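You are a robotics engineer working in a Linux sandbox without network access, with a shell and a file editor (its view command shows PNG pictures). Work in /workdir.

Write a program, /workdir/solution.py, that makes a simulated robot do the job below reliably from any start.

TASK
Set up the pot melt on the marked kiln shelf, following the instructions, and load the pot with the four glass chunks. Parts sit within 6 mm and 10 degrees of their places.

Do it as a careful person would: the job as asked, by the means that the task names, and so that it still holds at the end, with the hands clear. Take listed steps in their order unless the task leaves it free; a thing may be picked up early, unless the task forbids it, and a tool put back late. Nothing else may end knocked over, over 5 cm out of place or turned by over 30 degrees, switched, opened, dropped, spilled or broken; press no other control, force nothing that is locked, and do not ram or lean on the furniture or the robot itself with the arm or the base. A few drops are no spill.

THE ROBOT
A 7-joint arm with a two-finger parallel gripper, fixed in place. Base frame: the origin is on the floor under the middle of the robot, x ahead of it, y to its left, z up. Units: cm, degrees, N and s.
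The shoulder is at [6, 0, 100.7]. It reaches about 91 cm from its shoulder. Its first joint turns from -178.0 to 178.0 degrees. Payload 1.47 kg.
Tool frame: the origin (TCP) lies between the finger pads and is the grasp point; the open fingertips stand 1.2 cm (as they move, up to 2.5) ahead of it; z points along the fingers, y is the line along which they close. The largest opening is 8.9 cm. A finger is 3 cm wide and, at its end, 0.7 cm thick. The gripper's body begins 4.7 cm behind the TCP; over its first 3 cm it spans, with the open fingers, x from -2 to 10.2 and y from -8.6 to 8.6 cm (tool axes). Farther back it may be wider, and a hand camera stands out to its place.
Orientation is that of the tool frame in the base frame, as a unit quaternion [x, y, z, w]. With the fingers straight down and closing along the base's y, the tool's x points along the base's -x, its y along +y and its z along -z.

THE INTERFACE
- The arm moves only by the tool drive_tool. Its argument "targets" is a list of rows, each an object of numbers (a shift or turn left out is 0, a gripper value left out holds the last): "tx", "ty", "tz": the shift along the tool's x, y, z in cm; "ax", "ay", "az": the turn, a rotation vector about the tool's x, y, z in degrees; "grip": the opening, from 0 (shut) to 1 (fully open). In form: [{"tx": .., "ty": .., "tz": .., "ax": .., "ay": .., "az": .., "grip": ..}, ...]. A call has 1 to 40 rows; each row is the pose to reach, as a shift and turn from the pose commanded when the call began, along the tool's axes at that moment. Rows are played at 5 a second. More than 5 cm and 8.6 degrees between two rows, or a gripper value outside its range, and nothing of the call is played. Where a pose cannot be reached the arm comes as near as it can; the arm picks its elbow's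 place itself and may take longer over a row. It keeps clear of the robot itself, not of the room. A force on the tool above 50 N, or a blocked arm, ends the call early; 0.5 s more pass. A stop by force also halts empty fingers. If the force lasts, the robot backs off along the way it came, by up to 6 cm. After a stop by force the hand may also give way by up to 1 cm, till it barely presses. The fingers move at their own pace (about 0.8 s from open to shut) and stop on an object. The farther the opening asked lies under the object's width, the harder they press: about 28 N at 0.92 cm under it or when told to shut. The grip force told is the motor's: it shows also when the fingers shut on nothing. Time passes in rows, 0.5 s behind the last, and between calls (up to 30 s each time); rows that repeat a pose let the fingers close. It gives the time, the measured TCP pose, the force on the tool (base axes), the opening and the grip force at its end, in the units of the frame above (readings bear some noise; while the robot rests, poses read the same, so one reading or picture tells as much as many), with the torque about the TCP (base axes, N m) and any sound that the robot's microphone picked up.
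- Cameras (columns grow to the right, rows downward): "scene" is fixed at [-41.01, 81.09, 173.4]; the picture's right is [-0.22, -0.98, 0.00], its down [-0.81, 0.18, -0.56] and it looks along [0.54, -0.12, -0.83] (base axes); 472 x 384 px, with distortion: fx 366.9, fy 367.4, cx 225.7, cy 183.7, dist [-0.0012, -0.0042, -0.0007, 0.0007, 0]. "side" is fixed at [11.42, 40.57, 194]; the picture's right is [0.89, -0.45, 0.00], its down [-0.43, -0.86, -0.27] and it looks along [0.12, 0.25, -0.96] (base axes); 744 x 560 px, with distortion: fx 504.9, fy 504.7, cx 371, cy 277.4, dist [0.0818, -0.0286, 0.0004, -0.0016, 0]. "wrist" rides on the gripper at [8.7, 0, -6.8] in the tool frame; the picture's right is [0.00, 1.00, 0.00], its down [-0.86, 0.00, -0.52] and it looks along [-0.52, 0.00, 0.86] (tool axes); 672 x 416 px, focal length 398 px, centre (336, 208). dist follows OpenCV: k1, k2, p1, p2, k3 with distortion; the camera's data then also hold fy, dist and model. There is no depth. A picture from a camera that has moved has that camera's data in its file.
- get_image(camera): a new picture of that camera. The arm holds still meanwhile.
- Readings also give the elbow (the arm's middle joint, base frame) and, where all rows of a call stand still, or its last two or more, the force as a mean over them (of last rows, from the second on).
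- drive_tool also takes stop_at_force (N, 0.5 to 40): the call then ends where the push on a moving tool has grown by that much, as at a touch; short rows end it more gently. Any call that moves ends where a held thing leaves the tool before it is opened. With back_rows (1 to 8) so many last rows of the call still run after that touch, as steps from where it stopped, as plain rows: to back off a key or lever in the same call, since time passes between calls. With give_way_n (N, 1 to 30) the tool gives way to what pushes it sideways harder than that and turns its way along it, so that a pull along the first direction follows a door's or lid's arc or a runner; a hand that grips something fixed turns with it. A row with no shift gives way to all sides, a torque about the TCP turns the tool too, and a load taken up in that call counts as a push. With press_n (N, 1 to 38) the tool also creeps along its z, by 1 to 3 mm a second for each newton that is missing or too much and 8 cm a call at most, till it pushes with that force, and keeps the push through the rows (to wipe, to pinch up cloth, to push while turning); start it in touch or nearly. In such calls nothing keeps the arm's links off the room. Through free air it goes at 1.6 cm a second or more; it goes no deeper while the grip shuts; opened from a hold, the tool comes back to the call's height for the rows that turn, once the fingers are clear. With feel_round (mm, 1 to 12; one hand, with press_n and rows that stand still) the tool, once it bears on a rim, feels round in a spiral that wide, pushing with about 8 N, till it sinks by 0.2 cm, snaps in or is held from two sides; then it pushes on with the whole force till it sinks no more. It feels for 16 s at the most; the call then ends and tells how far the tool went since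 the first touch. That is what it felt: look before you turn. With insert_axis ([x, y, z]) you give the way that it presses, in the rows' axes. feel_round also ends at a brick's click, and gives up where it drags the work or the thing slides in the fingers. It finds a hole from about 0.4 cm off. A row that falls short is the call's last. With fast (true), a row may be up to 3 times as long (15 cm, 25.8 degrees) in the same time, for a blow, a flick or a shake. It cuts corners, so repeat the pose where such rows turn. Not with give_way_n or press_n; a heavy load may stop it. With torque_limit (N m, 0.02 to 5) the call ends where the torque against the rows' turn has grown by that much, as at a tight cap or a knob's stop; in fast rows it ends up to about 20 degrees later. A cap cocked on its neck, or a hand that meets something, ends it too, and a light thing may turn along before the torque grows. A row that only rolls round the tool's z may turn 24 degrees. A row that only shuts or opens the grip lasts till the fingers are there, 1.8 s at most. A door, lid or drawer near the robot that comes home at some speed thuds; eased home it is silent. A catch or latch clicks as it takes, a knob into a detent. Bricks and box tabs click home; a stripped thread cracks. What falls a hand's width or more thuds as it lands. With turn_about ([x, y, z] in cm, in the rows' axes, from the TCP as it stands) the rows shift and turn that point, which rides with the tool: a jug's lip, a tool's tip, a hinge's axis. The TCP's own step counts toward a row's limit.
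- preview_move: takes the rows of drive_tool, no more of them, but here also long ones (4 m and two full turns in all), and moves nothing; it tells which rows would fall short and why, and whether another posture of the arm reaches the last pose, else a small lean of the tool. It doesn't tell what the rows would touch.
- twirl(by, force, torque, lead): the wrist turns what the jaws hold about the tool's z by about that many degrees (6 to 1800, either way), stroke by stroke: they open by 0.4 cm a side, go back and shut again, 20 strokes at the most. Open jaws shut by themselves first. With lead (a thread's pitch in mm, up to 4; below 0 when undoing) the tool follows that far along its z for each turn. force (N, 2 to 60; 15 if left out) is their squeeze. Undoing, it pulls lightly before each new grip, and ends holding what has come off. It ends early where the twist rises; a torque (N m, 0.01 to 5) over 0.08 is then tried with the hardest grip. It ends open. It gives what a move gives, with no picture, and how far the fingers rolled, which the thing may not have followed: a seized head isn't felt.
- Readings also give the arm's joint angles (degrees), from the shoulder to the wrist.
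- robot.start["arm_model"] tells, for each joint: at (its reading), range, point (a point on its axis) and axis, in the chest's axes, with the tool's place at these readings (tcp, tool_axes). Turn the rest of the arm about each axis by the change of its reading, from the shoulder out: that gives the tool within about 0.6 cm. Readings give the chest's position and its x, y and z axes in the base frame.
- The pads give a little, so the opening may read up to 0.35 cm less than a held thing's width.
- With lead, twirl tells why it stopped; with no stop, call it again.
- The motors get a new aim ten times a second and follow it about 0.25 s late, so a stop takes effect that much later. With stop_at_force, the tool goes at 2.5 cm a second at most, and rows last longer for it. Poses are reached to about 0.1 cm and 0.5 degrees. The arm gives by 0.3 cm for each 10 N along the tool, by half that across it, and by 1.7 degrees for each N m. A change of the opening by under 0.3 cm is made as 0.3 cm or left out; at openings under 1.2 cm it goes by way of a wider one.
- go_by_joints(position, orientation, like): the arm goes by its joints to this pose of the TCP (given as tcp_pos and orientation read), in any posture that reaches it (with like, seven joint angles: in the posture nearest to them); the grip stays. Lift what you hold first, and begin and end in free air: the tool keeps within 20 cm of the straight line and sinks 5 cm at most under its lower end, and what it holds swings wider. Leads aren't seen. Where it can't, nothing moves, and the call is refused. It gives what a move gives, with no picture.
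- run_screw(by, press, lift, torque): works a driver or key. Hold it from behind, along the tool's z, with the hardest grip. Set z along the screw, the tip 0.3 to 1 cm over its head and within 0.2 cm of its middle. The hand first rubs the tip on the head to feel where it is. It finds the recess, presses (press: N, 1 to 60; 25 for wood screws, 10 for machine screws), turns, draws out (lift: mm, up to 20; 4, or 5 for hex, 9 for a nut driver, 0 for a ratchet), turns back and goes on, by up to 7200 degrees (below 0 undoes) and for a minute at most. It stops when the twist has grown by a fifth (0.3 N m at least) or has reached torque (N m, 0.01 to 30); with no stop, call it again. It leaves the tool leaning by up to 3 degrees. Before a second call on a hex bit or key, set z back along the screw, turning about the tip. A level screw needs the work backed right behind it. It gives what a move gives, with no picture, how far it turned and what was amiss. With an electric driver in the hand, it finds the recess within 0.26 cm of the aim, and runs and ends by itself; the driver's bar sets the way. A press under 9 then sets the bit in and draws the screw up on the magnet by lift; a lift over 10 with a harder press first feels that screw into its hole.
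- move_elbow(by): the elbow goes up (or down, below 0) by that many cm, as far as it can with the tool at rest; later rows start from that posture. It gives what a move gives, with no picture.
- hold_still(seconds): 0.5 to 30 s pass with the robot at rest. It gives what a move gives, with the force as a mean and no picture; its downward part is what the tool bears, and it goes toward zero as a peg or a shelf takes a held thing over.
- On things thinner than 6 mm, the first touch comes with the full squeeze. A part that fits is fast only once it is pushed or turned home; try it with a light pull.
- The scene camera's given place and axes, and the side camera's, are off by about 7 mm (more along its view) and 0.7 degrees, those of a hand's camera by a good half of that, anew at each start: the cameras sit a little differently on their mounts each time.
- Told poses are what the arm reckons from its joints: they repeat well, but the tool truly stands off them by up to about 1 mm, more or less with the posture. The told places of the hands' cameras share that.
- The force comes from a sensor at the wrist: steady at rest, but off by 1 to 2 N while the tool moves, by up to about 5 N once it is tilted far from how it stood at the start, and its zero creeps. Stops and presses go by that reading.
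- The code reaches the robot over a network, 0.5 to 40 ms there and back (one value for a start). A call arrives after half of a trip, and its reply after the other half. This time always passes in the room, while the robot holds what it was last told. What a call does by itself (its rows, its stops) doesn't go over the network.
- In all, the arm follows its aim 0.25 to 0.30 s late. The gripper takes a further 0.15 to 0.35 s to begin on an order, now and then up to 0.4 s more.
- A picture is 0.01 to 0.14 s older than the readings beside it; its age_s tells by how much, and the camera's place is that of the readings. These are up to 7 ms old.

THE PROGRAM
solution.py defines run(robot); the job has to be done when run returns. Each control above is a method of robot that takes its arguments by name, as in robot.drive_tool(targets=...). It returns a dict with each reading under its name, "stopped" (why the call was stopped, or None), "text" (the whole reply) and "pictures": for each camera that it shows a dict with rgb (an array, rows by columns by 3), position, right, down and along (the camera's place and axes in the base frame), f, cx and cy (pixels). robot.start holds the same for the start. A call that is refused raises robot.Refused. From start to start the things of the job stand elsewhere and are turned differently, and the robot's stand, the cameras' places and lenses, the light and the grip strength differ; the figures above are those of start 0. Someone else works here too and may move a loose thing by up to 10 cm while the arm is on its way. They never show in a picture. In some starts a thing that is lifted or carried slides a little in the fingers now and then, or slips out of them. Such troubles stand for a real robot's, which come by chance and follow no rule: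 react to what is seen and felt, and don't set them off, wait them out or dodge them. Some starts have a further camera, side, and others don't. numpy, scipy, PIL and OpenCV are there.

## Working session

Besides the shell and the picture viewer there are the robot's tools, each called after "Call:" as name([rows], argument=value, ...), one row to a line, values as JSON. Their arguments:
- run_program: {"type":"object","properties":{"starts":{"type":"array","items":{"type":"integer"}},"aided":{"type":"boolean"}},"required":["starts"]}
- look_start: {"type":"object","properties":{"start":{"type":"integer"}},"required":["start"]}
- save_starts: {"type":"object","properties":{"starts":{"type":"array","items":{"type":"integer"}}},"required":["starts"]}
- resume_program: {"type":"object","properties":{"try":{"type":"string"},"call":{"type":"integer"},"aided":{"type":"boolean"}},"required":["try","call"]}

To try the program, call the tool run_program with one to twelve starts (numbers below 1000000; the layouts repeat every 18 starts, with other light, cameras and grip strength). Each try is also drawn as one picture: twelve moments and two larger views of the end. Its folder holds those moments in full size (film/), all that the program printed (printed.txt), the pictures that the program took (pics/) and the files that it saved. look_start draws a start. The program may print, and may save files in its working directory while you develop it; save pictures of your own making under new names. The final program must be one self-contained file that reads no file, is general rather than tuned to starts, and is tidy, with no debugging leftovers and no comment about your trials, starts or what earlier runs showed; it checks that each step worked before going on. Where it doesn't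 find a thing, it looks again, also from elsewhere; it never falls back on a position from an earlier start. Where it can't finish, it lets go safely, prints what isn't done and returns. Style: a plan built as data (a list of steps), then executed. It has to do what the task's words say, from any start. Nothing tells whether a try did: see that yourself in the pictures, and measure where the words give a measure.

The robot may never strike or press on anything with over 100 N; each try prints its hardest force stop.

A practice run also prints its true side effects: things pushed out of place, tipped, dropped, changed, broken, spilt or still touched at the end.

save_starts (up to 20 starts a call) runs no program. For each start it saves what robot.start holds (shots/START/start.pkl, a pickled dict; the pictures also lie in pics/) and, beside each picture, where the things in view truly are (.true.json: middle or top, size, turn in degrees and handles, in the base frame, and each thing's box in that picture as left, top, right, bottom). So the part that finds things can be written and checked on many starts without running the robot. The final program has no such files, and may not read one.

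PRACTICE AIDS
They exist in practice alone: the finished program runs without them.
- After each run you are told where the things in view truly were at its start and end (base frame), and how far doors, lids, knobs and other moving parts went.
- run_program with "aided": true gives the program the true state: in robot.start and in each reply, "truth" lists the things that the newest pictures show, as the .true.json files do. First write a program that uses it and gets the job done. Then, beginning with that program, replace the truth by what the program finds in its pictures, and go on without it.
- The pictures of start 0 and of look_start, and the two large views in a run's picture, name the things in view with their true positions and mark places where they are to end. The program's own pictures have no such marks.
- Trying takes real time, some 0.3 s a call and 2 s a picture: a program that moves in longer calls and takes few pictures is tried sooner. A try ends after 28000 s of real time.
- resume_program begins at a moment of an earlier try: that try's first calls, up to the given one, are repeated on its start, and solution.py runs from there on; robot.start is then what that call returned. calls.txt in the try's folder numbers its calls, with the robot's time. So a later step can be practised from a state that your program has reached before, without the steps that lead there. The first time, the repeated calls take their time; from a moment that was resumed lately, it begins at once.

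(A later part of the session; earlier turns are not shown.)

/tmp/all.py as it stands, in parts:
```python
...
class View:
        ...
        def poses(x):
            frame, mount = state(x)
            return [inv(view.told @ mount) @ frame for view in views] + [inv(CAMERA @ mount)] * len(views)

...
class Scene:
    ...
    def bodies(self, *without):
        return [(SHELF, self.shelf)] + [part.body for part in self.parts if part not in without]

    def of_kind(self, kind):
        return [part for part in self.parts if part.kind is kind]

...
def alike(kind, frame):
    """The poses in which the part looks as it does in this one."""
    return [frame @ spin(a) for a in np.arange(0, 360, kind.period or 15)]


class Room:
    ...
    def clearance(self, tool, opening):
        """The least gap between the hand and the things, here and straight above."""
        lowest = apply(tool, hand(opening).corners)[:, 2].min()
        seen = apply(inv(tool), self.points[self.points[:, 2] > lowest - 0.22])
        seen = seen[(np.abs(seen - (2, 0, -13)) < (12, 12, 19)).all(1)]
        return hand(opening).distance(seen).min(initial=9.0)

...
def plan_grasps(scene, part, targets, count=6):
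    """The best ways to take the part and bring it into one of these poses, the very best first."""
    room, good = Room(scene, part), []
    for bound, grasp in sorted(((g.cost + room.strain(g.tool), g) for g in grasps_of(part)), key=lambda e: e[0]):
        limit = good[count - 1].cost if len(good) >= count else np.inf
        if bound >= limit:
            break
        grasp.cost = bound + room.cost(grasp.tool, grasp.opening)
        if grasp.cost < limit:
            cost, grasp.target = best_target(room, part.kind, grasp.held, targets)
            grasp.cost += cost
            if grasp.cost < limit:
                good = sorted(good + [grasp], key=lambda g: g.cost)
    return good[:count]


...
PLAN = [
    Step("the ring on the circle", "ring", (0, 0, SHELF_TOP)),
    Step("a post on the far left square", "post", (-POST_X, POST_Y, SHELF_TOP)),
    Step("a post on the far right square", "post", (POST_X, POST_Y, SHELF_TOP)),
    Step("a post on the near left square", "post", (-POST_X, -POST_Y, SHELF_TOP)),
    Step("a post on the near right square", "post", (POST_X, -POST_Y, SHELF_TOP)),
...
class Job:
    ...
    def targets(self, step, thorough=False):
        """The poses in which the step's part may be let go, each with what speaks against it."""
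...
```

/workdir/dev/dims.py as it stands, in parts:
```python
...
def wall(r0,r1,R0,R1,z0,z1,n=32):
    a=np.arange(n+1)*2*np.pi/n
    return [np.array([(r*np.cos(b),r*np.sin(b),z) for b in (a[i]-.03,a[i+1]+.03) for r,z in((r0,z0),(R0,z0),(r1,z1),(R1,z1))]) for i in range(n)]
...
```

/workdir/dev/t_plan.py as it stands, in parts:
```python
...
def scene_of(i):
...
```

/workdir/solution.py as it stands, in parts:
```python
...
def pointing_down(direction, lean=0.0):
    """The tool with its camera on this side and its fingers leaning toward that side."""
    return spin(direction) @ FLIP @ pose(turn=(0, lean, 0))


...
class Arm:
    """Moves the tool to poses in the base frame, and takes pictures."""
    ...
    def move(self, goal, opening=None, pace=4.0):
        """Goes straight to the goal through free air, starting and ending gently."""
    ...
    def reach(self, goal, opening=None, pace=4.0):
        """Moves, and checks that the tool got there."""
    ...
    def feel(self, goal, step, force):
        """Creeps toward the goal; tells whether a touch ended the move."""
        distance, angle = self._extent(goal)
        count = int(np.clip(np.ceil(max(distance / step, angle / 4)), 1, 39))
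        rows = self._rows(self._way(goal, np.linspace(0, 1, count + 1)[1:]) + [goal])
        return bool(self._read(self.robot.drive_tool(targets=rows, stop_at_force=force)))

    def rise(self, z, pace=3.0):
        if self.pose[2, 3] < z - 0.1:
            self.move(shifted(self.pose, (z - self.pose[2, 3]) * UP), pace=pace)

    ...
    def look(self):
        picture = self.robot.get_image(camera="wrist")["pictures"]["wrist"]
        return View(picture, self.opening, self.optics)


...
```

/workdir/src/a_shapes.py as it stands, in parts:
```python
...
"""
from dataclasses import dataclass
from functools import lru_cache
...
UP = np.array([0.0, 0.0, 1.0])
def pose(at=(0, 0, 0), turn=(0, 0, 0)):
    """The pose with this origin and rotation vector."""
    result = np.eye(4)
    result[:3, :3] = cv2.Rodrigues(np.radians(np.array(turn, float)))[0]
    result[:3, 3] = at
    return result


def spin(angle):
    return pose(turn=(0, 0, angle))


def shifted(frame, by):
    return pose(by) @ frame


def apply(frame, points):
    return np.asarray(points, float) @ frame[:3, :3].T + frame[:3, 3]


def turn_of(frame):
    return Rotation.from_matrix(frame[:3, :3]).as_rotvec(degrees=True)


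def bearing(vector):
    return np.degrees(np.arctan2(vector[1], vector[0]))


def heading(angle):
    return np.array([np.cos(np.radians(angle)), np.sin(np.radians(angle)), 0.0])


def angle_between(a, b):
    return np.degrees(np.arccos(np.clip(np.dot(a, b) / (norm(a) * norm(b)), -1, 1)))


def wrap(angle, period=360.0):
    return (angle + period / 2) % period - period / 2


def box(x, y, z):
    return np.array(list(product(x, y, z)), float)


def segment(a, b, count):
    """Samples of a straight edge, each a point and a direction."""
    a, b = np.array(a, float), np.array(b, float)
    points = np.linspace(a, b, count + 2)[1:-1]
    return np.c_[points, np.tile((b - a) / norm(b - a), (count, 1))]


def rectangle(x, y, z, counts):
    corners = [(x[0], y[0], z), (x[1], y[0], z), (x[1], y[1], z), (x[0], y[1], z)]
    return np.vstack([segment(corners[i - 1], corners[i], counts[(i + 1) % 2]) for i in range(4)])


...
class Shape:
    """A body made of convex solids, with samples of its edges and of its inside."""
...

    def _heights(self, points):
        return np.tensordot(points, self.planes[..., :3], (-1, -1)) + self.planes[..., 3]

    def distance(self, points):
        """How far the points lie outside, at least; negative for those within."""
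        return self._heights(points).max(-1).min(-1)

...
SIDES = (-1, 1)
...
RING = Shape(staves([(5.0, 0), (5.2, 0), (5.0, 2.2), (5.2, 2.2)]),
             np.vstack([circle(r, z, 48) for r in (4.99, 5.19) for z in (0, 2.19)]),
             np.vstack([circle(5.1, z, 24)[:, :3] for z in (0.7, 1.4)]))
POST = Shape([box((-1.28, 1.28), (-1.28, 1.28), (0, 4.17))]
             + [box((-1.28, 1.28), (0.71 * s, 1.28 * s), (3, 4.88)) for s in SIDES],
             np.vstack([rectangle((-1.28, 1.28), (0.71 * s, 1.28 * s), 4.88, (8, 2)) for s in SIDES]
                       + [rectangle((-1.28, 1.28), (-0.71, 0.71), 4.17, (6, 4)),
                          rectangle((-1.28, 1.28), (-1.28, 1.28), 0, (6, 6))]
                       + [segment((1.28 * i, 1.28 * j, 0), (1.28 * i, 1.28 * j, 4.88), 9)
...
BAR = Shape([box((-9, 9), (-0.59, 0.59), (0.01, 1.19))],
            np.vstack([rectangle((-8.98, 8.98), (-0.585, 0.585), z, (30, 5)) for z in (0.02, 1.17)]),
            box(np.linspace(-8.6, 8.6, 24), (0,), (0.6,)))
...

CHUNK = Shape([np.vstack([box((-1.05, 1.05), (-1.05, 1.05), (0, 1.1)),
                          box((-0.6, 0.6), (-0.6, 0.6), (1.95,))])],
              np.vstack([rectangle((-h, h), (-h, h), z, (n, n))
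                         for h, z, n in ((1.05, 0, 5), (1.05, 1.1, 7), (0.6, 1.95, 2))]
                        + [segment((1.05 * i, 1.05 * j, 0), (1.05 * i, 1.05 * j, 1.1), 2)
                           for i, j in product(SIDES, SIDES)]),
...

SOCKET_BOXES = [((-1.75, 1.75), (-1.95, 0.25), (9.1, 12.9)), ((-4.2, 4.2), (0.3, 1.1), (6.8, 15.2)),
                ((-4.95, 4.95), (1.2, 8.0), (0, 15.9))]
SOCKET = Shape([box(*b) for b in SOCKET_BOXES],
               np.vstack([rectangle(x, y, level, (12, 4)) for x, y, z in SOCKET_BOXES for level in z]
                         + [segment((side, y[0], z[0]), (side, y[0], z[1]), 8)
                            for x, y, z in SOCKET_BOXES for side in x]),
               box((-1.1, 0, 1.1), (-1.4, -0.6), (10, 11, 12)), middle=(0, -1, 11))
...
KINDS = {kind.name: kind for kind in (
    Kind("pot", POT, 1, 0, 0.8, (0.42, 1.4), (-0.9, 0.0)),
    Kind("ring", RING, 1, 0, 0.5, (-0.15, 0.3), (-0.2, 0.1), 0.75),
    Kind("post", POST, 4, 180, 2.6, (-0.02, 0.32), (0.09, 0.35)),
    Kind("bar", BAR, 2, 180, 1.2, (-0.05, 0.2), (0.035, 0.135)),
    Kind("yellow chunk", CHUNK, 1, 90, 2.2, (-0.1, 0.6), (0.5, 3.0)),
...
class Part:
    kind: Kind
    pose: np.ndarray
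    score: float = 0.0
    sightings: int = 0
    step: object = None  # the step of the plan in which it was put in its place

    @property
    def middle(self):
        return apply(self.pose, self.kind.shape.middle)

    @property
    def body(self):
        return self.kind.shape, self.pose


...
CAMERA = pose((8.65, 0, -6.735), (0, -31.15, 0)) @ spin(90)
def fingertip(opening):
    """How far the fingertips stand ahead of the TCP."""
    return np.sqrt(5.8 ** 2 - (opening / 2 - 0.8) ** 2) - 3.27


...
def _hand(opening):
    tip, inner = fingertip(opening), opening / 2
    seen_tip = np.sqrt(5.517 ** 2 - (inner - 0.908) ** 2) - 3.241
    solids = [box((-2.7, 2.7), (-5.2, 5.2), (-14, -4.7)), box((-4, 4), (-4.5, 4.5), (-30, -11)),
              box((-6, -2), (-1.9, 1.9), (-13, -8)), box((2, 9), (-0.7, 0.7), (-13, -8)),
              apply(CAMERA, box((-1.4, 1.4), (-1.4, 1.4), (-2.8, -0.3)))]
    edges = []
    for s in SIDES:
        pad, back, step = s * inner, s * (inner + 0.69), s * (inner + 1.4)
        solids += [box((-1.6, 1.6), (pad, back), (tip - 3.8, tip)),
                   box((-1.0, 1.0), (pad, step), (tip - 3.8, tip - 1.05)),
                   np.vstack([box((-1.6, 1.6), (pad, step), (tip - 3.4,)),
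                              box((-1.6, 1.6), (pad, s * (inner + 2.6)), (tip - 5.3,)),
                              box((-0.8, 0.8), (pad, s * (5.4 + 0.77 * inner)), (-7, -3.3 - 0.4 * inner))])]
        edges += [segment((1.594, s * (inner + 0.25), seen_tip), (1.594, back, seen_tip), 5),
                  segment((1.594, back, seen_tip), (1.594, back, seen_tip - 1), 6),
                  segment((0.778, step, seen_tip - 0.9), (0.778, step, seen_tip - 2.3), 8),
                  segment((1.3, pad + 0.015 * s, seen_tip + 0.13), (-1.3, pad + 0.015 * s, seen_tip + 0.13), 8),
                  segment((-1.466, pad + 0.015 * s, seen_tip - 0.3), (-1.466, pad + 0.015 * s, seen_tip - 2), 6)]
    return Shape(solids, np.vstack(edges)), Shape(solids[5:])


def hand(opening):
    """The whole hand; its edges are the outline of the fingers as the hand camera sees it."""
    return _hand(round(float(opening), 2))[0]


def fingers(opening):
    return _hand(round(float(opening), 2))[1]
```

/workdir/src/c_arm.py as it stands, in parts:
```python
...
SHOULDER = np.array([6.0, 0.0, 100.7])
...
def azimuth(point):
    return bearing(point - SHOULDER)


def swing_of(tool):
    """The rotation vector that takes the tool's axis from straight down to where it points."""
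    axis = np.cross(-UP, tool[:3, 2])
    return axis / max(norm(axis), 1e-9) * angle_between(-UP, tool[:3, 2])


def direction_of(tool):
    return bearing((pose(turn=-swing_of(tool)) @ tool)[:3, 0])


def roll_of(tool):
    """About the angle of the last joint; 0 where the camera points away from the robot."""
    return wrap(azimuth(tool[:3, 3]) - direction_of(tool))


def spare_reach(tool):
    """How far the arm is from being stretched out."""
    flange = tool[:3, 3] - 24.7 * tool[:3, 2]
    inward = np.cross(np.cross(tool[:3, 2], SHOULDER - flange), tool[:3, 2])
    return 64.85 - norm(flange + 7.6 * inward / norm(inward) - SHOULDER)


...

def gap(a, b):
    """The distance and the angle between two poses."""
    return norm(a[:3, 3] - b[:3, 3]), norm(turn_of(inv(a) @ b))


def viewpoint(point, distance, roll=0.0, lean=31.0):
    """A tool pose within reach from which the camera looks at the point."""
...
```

```bash
cd /workdir && cp -r src /tmp/src_v1 && python3 - <<'EOF'
import re
def sub(f, a, b, n=1):
    s=open(f).read(); assert s.count(a)>=1, (f,a[:60]); open(f,'w').write(s.replace(a,b) if n==0 else s.replace(a,b,n))
A='src/a_shapes.py'
sub(A,'from dataclasses import dataclass','from collections import Counter\nfrom dataclasses import dataclass, replace')
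sub(A,'''    return np.degrees(np.arctan2(vector[1], vector[0]))''','''    return np.degrees(np.arctan2(vector[..., 1], vector[..., 0]))''')
sub(A,'''def wrap(angle, period=360.0):''','''def tilt_of(frame):
    return angle_between(frame[:3, 2], UP)


def gap(a, b):
    """The distance and the angle between two poses."""
    return norm(a[:3, 3] - b[:3, 3]), norm(turn_of(inv(a) @ b))


def wrap(angle, period=360.0):''')
sub(A,'''    def _heights(self, points):''','''    def resting(self, turn, on=(0, 0, 0)):
        """The pose, turned so, with the middle over that point and the lowest corner at its height."""
        lowest = apply(turn, self.corners)[:, 2].min()
        return shifted(turn, on - apply(turn, self.middle) * (1, 1, 0) - lowest * UP)

    def _heights(self, points):''')
sub(A,'''CHUNK = Shape([np.vstack([box((-1.05, 1.05), (-1.05, 1.05), (0, 1.1)),
                          box((-0.6, 0.6), (-0.6, 0.6), (1.95,))])],''','''CHUNK = Shape([np.vstack([box((-1.05, 1.05), (-1.05, 1.05), (0, 1.1)),
                          box((-0.6, 0.6), (-0.6, 0.6), (1.95,))])],''')
sub(A,'''    @property
    def body(self):
        return self.kind.shape, self.pose
''','''    @property
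    def body(self):
        return self.kind.shape, self.pose

    @property
    def heights(self):
        return apply(self.pose, self.kind.shape.corners)[:, 2]
''')
sub(A,'''    edges = []
    for s in SIDES:''','''    edges, skin = [], []
    for s in SIDES:''')
sub(A,'''box((-1.0, 1.0), (pad, step), (tip - 3.8, tip - 1.05)),''','''box((-1.0, 1.0), (pad, step + 0.15 * s), (tip - 3.8, tip - 1.05)),''')
sub(A,'''    return Shape(solids, np.vstack(edges)), Shape(solids[5:])''','''        skin += [segment((x * wide, s * (inner + low), tip - start), (x * wide, s * (inner + high), tip - end), 5)
                 for x in SIDES for wide, low, start, high, end in
                 ((1.6, 0.69, 0, 0.69, 3.4), (1.0, 1.55, 1.05, 1.55, 3.8), (1.6, 1.4, 3.4, 2.6, 5.3))]
    return Shape(solids, np.vstack(edges)), Shape(solids[5:], np.vstack(skin))''')

C='src/c_arm.py'
sub(C,'''def direction_of(tool):
    return bearing((pose(turn=-swing_of(tool)) @ tool)[:3, 0])
''','''def direction_of(tool):
    """The side on which the camera would be if the tool were swung back to straight down."""
    return bearing(tool[..., :3, 0] + tool[..., :3, 2] * tool[..., 2, :1] / (1.0001 - tool[..., 2, 2:3]))
''')
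sub(C,'''    return wrap(azimuth(tool[:3, 3]) - direction_of(tool))''','''    return wrap(azimuth(tool[..., :3, 3]) - direction_of(tool))''')
sub(C,'''    flange = tool[:3, 3] - 24.7 * tool[:3, 2]
    inward = np.cross(np.cross(tool[:3, 2], SHOULDER - flange), tool[:3, 2])
    return 64.85 - norm(flange + 7.6 * inward / norm(inward) - SHOULDER)
''','''    axis = tool[..., :3, 2]
    flange = tool[..., :3, 3] - 24.7 * axis - SHOULDER
    along = (flange * axis).sum(-1)
    return 64.85 - np.hypot(along, norm(flange - along[..., None] * axis, axis=-1) - 7.6)
''')
sub(C,'''def gap(a, b):
    """The distance and the angle between two poses."""
    return norm(a[:3, 3] - b[:3, 3]), norm(turn_of(inv(a) @ b))


''','')
EOF
cat > src/e_grasp.py <<'EOF'


# ---------------------------------------------------------------------------------------------
# Choosing how to take a part
# ---------------------------------------------------------------------------------------------

LEANS = (0, 8, 16, 24, 32, -8)
STEEP_LEANS = (-16, -23, -30, 44, 54)
HAND_TIPS = np.vstack([apply(CAMERA, box((-1.4, 1.4), (-1.4, 1.4), (0,))), box((0,), (-7, 7), (-5,)),
                       box((-6,), (0,), (-8,)), box((-7, 7), (0,), (-25,)), box((0,), (-7, 7), (-25,))])


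@dataclass
class Grasp:
    part: Part
    held: np.ndarray  # the part's pose in the tool frame
    opening: float    # of the jaws on their way down to it
    cost: float
    target: np.ndarray = None  # the pose that the part is to get
    origin: np.ndarray = None  # the pose from which it was taken

    @property
    def tool(self):
        return self.part.pose @ inv(self.held)


@dataclass
class Targets:
    """Poses in which a part may be let go, with what speaks against each."""
    poses: np.ndarray
    costs: np.ndarray
    seated: bool = True     # whether the part is set down by touch
    steepest: float = 40.0  # the most that the tool may lean there

    @classmethod
    def of(cls, pairs, **more):
        return cls(*map(np.array, zip(*pairs)), **more)

    def like(self, frame):
        """Those that lie about as this pose does."""
        near = np.array([distance < 6 and angle < 22 for distance, angle in (gap(p, frame) for p in self.poses)])
        return replace(self, poses=self.poses[near], costs=self.costs[near])


def pinch(part, point, across, lean, depth, higher=0.0):
    """The part's pose in a tool that shuts on this point, with its tips so far past it or just off the floor."""
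    width, down = part.kind.width, across * across[2] - UP
    tool = pose(point)
    tool[:3, :3] = np.c_[np.cross(across, down), across, down] / (norm(down), 1, norm(down))
    tool = tool @ pose(turn=(0, lean, 0)) @ pose((0, 0, depth - higher - fingertip(width)))
    spare = apply(tool, fingers(width).corners)[:, 2].min() - (part.heights.min() + 0.25 + higher)
    return inv(tool @ pose((0, 0, min(0.0, spare) / -tool[2, 2]))) @ part.pose


def wall_grasps(part):
    """The ways to take the ring or the pot by its wall."""
    radius, height, depth, flare = (5.1, 1.1, 0.75, 0) if part.kind.shape is RING else (4.48, 4.1, 1.42, 0.167)
    for around, side, lean in product(range(0, 360, 15), SIDES, LEANS):
        point = apply(part.pose, radius * heading(around) + height * UP)
        across = side * part.pose[:3, :3] @ (heading(around) - flare * UP) / np.hypot(1, flare)
        yield Grasp(part, pinch(part, point, across, lean, depth), 3.0, 0.06 * abs(lean) + (lean < 0))


def block_grasps(part):
    """The ways to take a post, a bar or a chunk between two of its faces."""
    shape, axes = part.kind.shape, part.pose[:3, :3].T
    standing = shape is POST and abs(axes[2, 2]) > 0.8
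    point = part.middle + (np.sign(axes[2, 2]) * axes[2] if standing else 0)
    faces, depth, offsets = {POST: (axes[:2], 1.0, (0,) if standing else (0, 1, -1)),
                             BAR: (axes[1:], 0.6, (0, 1.5, -1.5, 3, -3)),
                             CHUNK: (axes[:2], 1.0, (0, 0.5, -0.5, 0.9, -0.9))}[shape]
    leans = LEANS + (STEEP_LEANS if tilt_of(part.pose) > 25 else ())
    for across, side, offset, lean in product([a for a in faces if abs(a[2]) < 0.72], SIDES, offsets, leans):
        along = axes[0] if shape is BAR else np.cross(UP, across) if standing or shape is CHUNK else axes[2]
        cost = (0.03 * abs(lean) + 0.5 * (lean < 0)) * (1 if shape is POST else 2) + 0.4 * abs(offset)
        for play, higher, worry in ((2.0, 0, 0.0), (1.1, 0, 1.0), (0.8, 0.2, 2.5), (0.8, 0.38, 4.0)):
            held = pinch(part, point + offset * along, side * across, lean, depth, higher)
            yield Grasp(part, held, part.kind.width + play, cost + worry)


def alike(kind, frame):
    """The poses in which the part looks as it does in this one."""
    return [frame @ spin(a) for a in np.arange(0, 360, kind.period or 15)]


def release_opening(kind):
    return kind.width + {CHUNK: 0.45, POST: 0.9, BAR: 1.2}.get(kind.shape, 1.8)


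class Room:
    """Tells how good a pose of the hand is, with the things of the scene about."""

    def __init__(self, scene, *without):
        self.level, self.bodies = scene.level, scene.bodies(*without)
        self.bodies = [(CHUNK_BULK if shape is CHUNK else shape, frame) for shape, frame in self.bodies]
        clouds = [apply(frame, shape.cloud) for shape, frame in self.bodies]
        self.bounds = np.array([(cloud.min(0), cloud.max(0)) for cloud in clouds])
        points = np.vstack([cloud - drop * UP for cloud in clouds for drop in (0, 1.2, 3)])
        points = points[points[:, 2] > self.level + 0.3]
        self.points = points[np.unique(np.round(points / 0.3), axis=0, return_index=True)[1]]
        self.border = ConvexHull(np.vstack([scene.known, SHOULDER[:2]])).equations

    def _distance(self, points, above):
        """The least distance from the points to the things that reach above that height."""
        least = 9.0
        for (shape, frame), (low, high) in zip(self.bodies, self.bounds):
            near = points[((points > low - 1) & (points < high + 1)).all(1)]
            if high[2] > above and len(near):
                least = min(least, shape.distance(apply(inv(frame), near)).min())
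        return least

    def clearance(self, tool, opening):
        """The least gap between the hand and the things, here and straight above."""
        skin = apply(tool, fingers(opening).cloud)
        above = skin[:, 2].min() - 0.22
        seen = apply(inv(tool), self.points[self.points[:, 2] > above])
        seen = seen[(np.abs(seen - (2, 0, -13)) < (12, 12, 19)).all(1)]
        return min(hand(opening).distance(seen).min(initial=9.0), self._distance(skin, above))

    def fits(self, frame):
        """Whether a chunk can fall from this pose past the things around it."""
        return self._distance(apply(frame, CHUNK_BULK.cloud), frame[2, 3]) > 0.15

    def strain(self, tools):
        """What speaks against these poses, for the arm and for what may stand outside the known part."""
        spare = np.minimum(spare_reach(tools), spare_reach(shifted(tools, 9 * UP)))
        roll = np.abs(roll_of(tools))
        tips = np.swapaxes(tools[..., :3, :3] @ HAND_TIPS.T + tools[..., :3, 3:], -1, -2)
        overhang = (tips[..., :2] @ self.border[:, :2].T + self.border[:, 2]).max((-1, -2))
        cost = (0.5 * np.maximum(0, 3.5 - spare) ** 2 + (np.maximum(0, roll - 95) / 25) ** 2 + roll / 300
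                + 0.1 * np.maximum(0, overhang - 2) + 0.6 * np.maximum(0, overhang - 12))
        return np.where((spare < 0.3) | (roll > 160) | (tips[..., 2].min(-1) < self.level + 1.5), np.inf, cost)

    def cost(self, tool, opening, least=0.15):
        clearance = self.clearance(tool, opening)
        return np.inf if clearance < least else 5 * max(0, 1.0 - clearance) ** 2 + 0.15 * max(0, 3 - clearance)

    def best_target(self, kind, held, targets, limit=np.inf):
        """The cheapest of the targets for the held part, if it costs less than the limit, and its cost."""
        tools, best = targets.poses @ inv(held), None
        leans = np.degrees(np.arccos(np.clip(-tools[:, 2, 2], -1, 1)))
        bounds = np.where(leans > targets.steepest, np.inf, self.strain(tools) + targets.costs
                          + 0.1 * np.maximum(0, leans - 33))
        for i in np.argsort(bounds):
            if bounds[i] >= limit:
                break
            if targets.seated or self.fits(targets.poses[i]):
                cost = bounds[i] + self.cost(tools[i], release_opening(kind), 0.15 if targets.seated else 0.4)
                if cost < limit:
                    best, limit = targets.poses[i], cost
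        return best, limit


def plan_grasps(scene, part, targets, count=6):
    """The best ways to take the part and bring it to one of the targets, the very best first."""
    room, good, tried = Room(scene, part), [], {}
    grasps = list(block_grasps(part) if part.kind.period else wall_grasps(part))
    bounds = room.strain(np.array([grasp.tool for grasp in grasps])) + [grasp.cost for grasp in grasps]
    for i in np.argsort(bounds):
        grasp, limit = grasps[i], good[count - 1].cost if len(good) >= count else np.inf
        if bounds[i] + targets.costs.min() >= limit:
            break
        grasp.cost = bounds[i] + room.cost(grasp.tool, grasp.opening)
        if grasp.cost < limit:
            grasp.target, cost = room.best_target(part.kind, grasp.held, targets, limit - grasp.cost)
            grasp.cost += cost
            if grasp.target is not None:
                good = sorted(good + [grasp], key=lambda g: g.cost)
    return good[:count]
EOF
python3 - <<'EOF'
def sub(f, a, b, n=1):
    s=open(f).read(); assert s.count(a)>=1, (f,a[:60]); open(f,'w').write(s.replace(a,b,n))
sub('/workdir/src/e_grasp.py','room, good, tried = Room(scene, part), [], {}','room, good = Room(scene, part), []')
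sub('/workdir/src/a_shapes.py','''SOCKET_BOXES = [''','''CHUNK_BULK = Shape([box((-1.1, 1.1), (-1.1, 1.1), (0, 2.0))],
                   np.vstack([rectangle((-1.1, 1.1), (-1.1, 1.1), z, (3, 3)) for z in (0, 1, 2)]))

SOCKET_BOXES = [''')
EOF
cat > dev/t_pot.py <<'EOF'
from lib import *
from t_plan import scene_of
# what release heights are possible in the pot
for slot in (1.25,1.3,1.35):
  for tilts in ((0,),(0,6,12)):
    sc=scene_of(7); sc.known=np.vstack([apply(f,s.corners)[:,:2] for s,f in sc.bodies() if s is not SOCKET])
    for st in PLAN[:8]:
        p=[p for p in sc.of_kind(KINDS[st.kind]) if p.step is None][0]; p.pose=sc.shelf@pose(st.place); p.step=st
    out=[]; t0=time.time()
    for st in PLAN[8:]:
        k=KINDS[st.kind]; p=sc.of_kind(k)[0]; pl=np.array(st.place); pl[:2]=np.sign(pl[:2])*slot
        place=sc.shelf@pose(pl); inward=(sc.shelf-place)[:3,3]*(1,1,0); axis=np.cross(UP,inward)/norm(inward)
        tg=Targets.of([(pose(place[:3,3]+h*UP,t*axis)@spin(bearing(f[:3,0])),2.0*h+0.05*t) for f,h,t in product(alike(k,place),np.arange(.4,4.5,.4),tilts)],seated=False)
        g=plan_grasps(sc,p,tg,1)[0]; tool=g.target@inv(g.held)
        out.append('%s h%.1f t%.0f lean%.0f off%.1f c%.2f'%(st.kind[:3],g.target[2,3]-place[2,3],tilt_of(g.target),180-tilt_of(g.tool),apply(g.held,CHUNK.middle)[0],Room(sc,p).clearance(tool,release_opening(k))))
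        p.pose=place; p.step=st
    print(slot,tilts,' | '.join(out),'%.0fs'%(time.time()-t0))
EOF
cd dev && python3 t_pot.py
```

```text
1.25 (0,) yel h4.4 t0 lean0 off0.0 c9.00 | gre h4.4 t0 lean0 off0.0 c9.00 | whi h4.4 t0 lean0 off0.0 c9.00 | blu h4.4 t0 lean0 off0.0 c9.00 23s
1.25 (0, 6, 12) yel h2.0 t12 lean24 off-0.0 c0.46 | gre h2.8 t12 lean0 off-0.9 c0.45 | whi h2.8 t12 lean8 off0.5 c0.51 | blu h2.8 t12 lean0 off0.9 c0.45 51s
1.3 (0,) yel h4.4 t0 lean0 off0.0 c9.00 | gre h4.4 t0 lean0 off0.0 c9.00 | whi h4.4 t0 lean0 off0.0 c9.00 | blu h4.4 t0 lean0 off0.0 c9.00 23s
1.3 (0, 6, 12) yel h2.0 t12 lean24 off-0.0 c0.41 | gre h4.4 t0 lean0 off0.0 c9.00 | whi h2.8 t12 lean8 off0.5 c0.49 | blu h2.8 t12 lean8 off0.5 c0.49 55s
1.35 (0,) yel h4.4 t0 lean0 off0.0 c9.00 | gre h4.4 t0 lean0 off0.0 c9.00 | whi h4.4 t0 lean0 off0.0 c9.00 | blu h4.4 t0 lean0 off0.0 c9.00 22s
1.35 (0, 6, 12) yel h4.4 t0 lean0 off0.0 c9.00 | gre h4.4 t0 lean0 off0.0 c9.00 | whi h2.8 t12 lean8 off0.5 c0.43 | blu h4.4 t0 lean0 off0.0 c9.00 59s
```

```bash
cd /workdir && python3 - <<'EOF'
def sub(f, a, b, n=1):
    s=open(f).read(); assert s.count(a)>=1, (f,a[:60]); open(f,'w').write(s.replace(a,b,n))
E='src/e_grasp.py'
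sub(E,'''        self.border = ConvexHull(np.vstack([scene.known, SHOULDER[:2]])).equations
''','''        self.border = ConvexHull(np.vstack([scene.known, SHOULDER[:2]])).equations
        self._clearances = {}
''')
sub(E,'''        clearance = self.clearance(tool, opening)
        return''','''        key = (opening, *np.round(tool[:3].ravel(), 2))
        if key not in self._clearances:
            self._clearances[key] = self.clearance(tool, opening)
        clearance = self._clearances[key]
        return''')
sub(E,'''            if targets.seated or self.fits(targets.poses[i]):
                cost = bounds[i] + self.cost(tools[i], release_opening(kind), 0.15 if targets.seated else 0.4)
                if cost < limit:
                    best, limit = targets.poses[i], cost
''','''            cost = bounds[i] + self.cost(tools[i], release_opening(kind), 0.15 if targets.seated else 0.3)
            if cost < limit and (targets.seated or self.fits(targets.poses[i])):
                best, limit = targets.poses[i], cost
''')
EOF
cat > dev/t_pot.py <<'EOF'
from lib import *
from t_plan import scene_of
for slot in (1.25,1.35):
  for tilts in ((0,10),(0,10,18),(0,10,18,26)):
    sc=scene_of(7); sc.known=np.vstack([apply(f,s.corners)[:,:2] for s,f in sc.bodies() if s is not SOCKET])
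    for st in PLAN[:8]:
        p=[p for p in sc.of_kind(KINDS[st.kind]) if p.step is None][0]; p.pose=sc.shelf@pose(st.place); p.step=st
    out=[]; t0=time.time()
    for st in PLAN[8:]:
        k=KINDS[st.kind]; p=sc.of_kind(k)[0]; pl=np.array(st.place); sg=np.sign(pl[:2]); pl[:2]=sg*slot
        place=sc.shelf@pose(pl)
        turns=[(0,0,0)]+[t for a in tilts[1:] for t in ((sg[1]*a,0,0),(0,-sg[0]*a,0))]
        tg=Targets.of([(place@pose(h*UP,t)@spin(a),3.0*h+0.05*norm(t)) for a,h,t in product((0,90,180,270),np.arange(.4,4.5,.4),turns)],seated=False)
        g=plan_grasps(sc,p,tg,1)[0]; tool=g.target@inv(g.held)
        out.append('%s h%.1f t%.0f lean%.0f off%.1f c%.2f'%(st.kind[:3],g.target[2,3]-place[2,3],tilt_of(g.target),180-tilt_of(g.tool),apply(g.held,CHUNK.middle)[0],Room(sc,p).clearance(tool,release_opening(k))))
        p.pose=place; p.step=st
    print(slot,tilts,' | '.join(out),'%.0fs'%(time.time()-t0))
EOF
cd dev && python3 t_pot.py
```

```text
1.25 (0, 10) yel h0.8 t10 lean24 off0.5 c0.34 | gre h2.4 t10 lean0 off-0.9 c0.38 | whi h2.4 t10 lean16 off0.5 c0.56 | blu h2.4 t10 lean16 off0.5 c0.56 12s
1.25 (0, 10, 18) yel h0.8 t10 lean24 off0.5 c0.34 | gre h2.4 t10 lean0 off-0.9 c0.38 | whi h2.4 t10 lean16 off0.5 c0.56 | blu h2.4 t10 lean16 off0.5 c0.56 19s
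1.25 (0, 10, 18, 26) yel h0.8 t10 lean24 off0.5 c0.34 | gre h2.4 t10 lean0 off-0.9 c0.38 | whi h2.4 t10 lean16 off0.5 c0.56 | blu h2.4 t10 lean16 off0.5 c0.56 21s
1.35 (0, 10) yel h1.2 t10 lean24 off0.5 c0.33 | gre h2.4 t10 lean16 off0.9 c0.49 | whi h2.4 t10 lean16 off0.9 c0.49 | blu h2.4 t10 lean16 off0.9 c0.49 12s
1.35 (0, 10, 18) yel h1.6 t18 lean0 off-0.9 c0.35 | gre h1.6 t18 lean8 off-0.9 c0.38 | whi h2.4 t10 lean16 off0.9 c0.49 | blu h2.4 t10 lean16 off0.9 c0.49 16s
1.35 (0, 10, 18, 26) yel h1.6 t18 lean0 off-0.9 c0.35 | gre h1.6 t18 lean8 off-0.9 c0.38 | whi h2.4 t10 lean16 off0.9 c0.49 | blu h2.4 t10 lean16 off0.9 c0.49 21s
```

```bash
cd /workdir && cat > dev/exp_shelf.py <<'EOF'

def run(robot):
    arm = Arm(robot)
    Y = heading(-39.1 + 90); c = np.array([51.55, 40.4, 68.5])
    base = shifted(pointing_down(-39.1 + 90), c - 12.5 * Y + (0.3 + fingertip(1.3)) * UP)
    arm.rise(90); arm.reach(shifted(base, (90 - base[2, 3]) * UP), 1.3); arm.reach(base, pace=2)
    print(arm.feel(shifted(base, 3 * Y), 0.15, 20), (arm.pose - base)[:3, 3] @ Y)
    arm.move(base); arm.rise(95); arm.look()
EOF
cat src/[a-d]*.py dev/exp_shelf.py > solution.py
```

```text
(no output)
```

Call:
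resume_program(try="010_start7", call=235, aided=true)

```text
start 7: the program crashed; ended at 387 s after 4 calls; force stops 1, the hardest at 94 N; side effects: melt pot is still touched; picture: runs/012_start7/film.png
truly, at the start (base frame, cm): marked kiln shelf middle [51.4, 40.4, 69.2], turned -39.0 degrees; steel ring middle [28.5, 44.9, 69.6], turned -38.0 degrees; notched kiln post middle [17.5, 49.6, 71.0], turned -22.0 degrees; notched kiln post middle [14.1, 63.8, 71.0], turned -21.0 degrees; notched kiln post middle [27.7, 57.1, 71.0], turned -60.0 degrees; notched kiln post middle [24.8, 65.6, 71.0], turned -69.0 degrees; ceramic bar middle [59.6, 28.8, 69.1], turned 40.0 degrees; ceramic bar middle [62.9, 23.8, 69.1], turned 47.0 degrees; clay melt pot middle [72.8, 21.1, 71.3], turned -54.0 degrees; blue glass chunk middle [57.1, 11.1, 69.5], turned -76.0 degrees; white glass chunk middle [63.1, 8.8, 69.4], turned -28.0 degrees; green glass chunk middle [63.3, 15.8, 69.5], turned -46.0 degrees; yellow glass chunk middle [45.0, 20.5, 69.5], turned 30.0 degrees
truly, at the end (base frame, cm): marked kiln shelf middle [51.4, 40.4, 69.2], turned -39.0 degrees; steel ring middle [51.4, 40.4, 71.0], turned -63.0 degrees; notched kiln post middle [58.9, 38.1, 72.4], turned -39.0 degrees; notched kiln post middle [54.9, 33.4, 72.6], turned -39.0 degrees; ceramic bar middle [49.1, 37.5, 74.8], turned -39.0 degrees; ceramic bar middle [53.2, 42.7, 74.7], turned -39.0 degrees; clay melt pot middle [50.6, 39.4, 77.9], turned -78.0 degrees; blue glass chunk middle [57.1, 11.1, 69.5], turned -76.0 degrees; white glass chunk middle [63.1, 8.8, 69.4], turned -28.0 degrees; green glass chunk middle [63.3, 15.8, 69.5], turned -46.0 degrees; yellow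 glass chunk middle [45.0, 20.5, 69.5], turned 30.0 degrees; glass kiln plug middle [45.9, 59.8, 79.5], turned -45.0 degrees; leaflet middle [76.4, 48.1, 81.8], turned -45.0 degrees; glass kiln cord middle [29.8, 69.2, 69.7]
Traceback (most recent call last):
  File "solution.py", line 961, in run
    arm.rise(90); arm.reach(shifted(base, (90 - base[2, 3]) * UP), 1.3); arm.reach(base, pace=2)
                                                                         ~~~~~~~~~^^^^^^^^^^^^^^
  File "solution.py", line 760, in reach
    self.move(goal, opening, pace)
    ~~~~~~~~~^^^^^^^^^^^^^^^^^^^^^
  File "solution.py", line 755, in move
    raise Mishap(f"a move was stopped: {stopped}")
<run_path>.Mishap: a move was stopped: stopped in row 3: the force on the tool passed its limit at 94 N (the readings are from after the stop); the commanded pose is now the measured one
```

```bash
cd /workdir && sed -n '18,26p' runs/010_start7/calls.txt && cat > dev/exp_shelf.py <<'EOF'

def run(robot):
    arm = Arm(robot)
    Y = heading(-39.1 + 90); c = np.array([51.55, 40.4, 68.5])
    base = shifted(pointing_down(-39.1 + 90), c - 12.5 * Y + (0.3 + fingertip(1.3)) * UP)
    arm.rise(90); arm.reach(shifted(base, (90 - base[2, 3]) * UP), 1.3); print(arm.feel(base, 0.5, 6))
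    print(arm.feel(shifted(base, 3 * Y), 0.15, 20), (arm.pose - base)[:3, 3] @ Y)
    arm.move(base); arm.rise(95); arm.look()
EOF
cat src/[a-d]*.py dev/exp_shelf.py > solution.py
```

```text
18 41.4 s drive_tool
19 41.4 s get_image
20 44.0 s drive_tool
21 44.0 s get_image
22 45.5 s drive_tool
23 45.5 s get_image
24 79.5 s drive_tool
25 79.5 s get_image
26 79.8 s preview_move
```

Call:
resume_program(try="010_start7", call=12, aided=true)

```text
start 7: the program ran to its end; ended at 55 s after 7 calls; force stops 0; side effects: none; picture: runs/013_start7/film.png
truly, at the start (base frame, cm): marked kiln shelf middle [51.4, 40.4, 69.2], turned -39.0 degrees; steel ring middle [28.5, 44.9, 69.6], turned -38.0 degrees; notched kiln post middle [17.5, 49.6, 71.0], turned -22.0 degrees; notched kiln post middle [14.1, 63.8, 71.0], turned -21.0 degrees; notched kiln post middle [27.7, 57.1, 71.0], turned -60.0 degrees; notched kiln post middle [24.8, 65.6, 71.0], turned -69.0 degrees; ceramic bar middle [59.6, 28.8, 69.1], turned 40.0 degrees; ceramic bar middle [62.9, 23.8, 69.1], turned 47.0 degrees; clay melt pot middle [72.8, 21.1, 71.3], turned -54.0 degrees; blue glass chunk middle [57.1, 11.1, 69.5], turned -76.0 degrees; white glass chunk middle [63.1, 8.8, 69.4], turned -28.0 degrees; green glass chunk middle [63.3, 15.8, 69.5], turned -46.0 degrees; yellow glass chunk middle [45.0, 20.5, 69.5], turned 30.0 degrees
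truly, at the end (base frame, cm): marked kiln shelf middle [52.2, 41.4, 69.2], turned -39.0 degrees; steel ring middle [28.5, 44.9, 69.6], turned -38.0 degrees; notched kiln post middle [17.5, 49.6, 71.0], turned -22.0 degrees; notched kiln post middle [14.1, 63.8, 71.0], turned -21.0 degrees; notched kiln post middle [27.7, 57.1, 71.0], turned -60.0 degrees; notched kiln post middle [24.8, 65.6, 71.0], turned -69.0 degrees; ceramic bar middle [59.6, 28.8, 69.1], turned 40.0 degrees; ceramic bar middle [62.9, 23.8, 69.1], turned 47.0 degrees; clay melt pot middle [72.8, 21.1, 71.3], turned -54.0 degrees; blue glass chunk middle [57.1, 11.1, 69.5], turned -76.0 degrees; white glass chunk middle [63.1, 8.8, 69.4], turned -28.0 degrees; green glass chunk middle [63.3, 15.8, 69.5], turned -46.0 degrees; yellow glass chunk middle [45.0, 20.5, 69.5], turned 30.0 degrees; glass kiln plug middle [45.9, 59.8, 79.5], turned -45.0 degrees; leaflet middle [76.4, 48.1, 81.8], turned -45.0 degrees
False
False 2.7859667372460764
```

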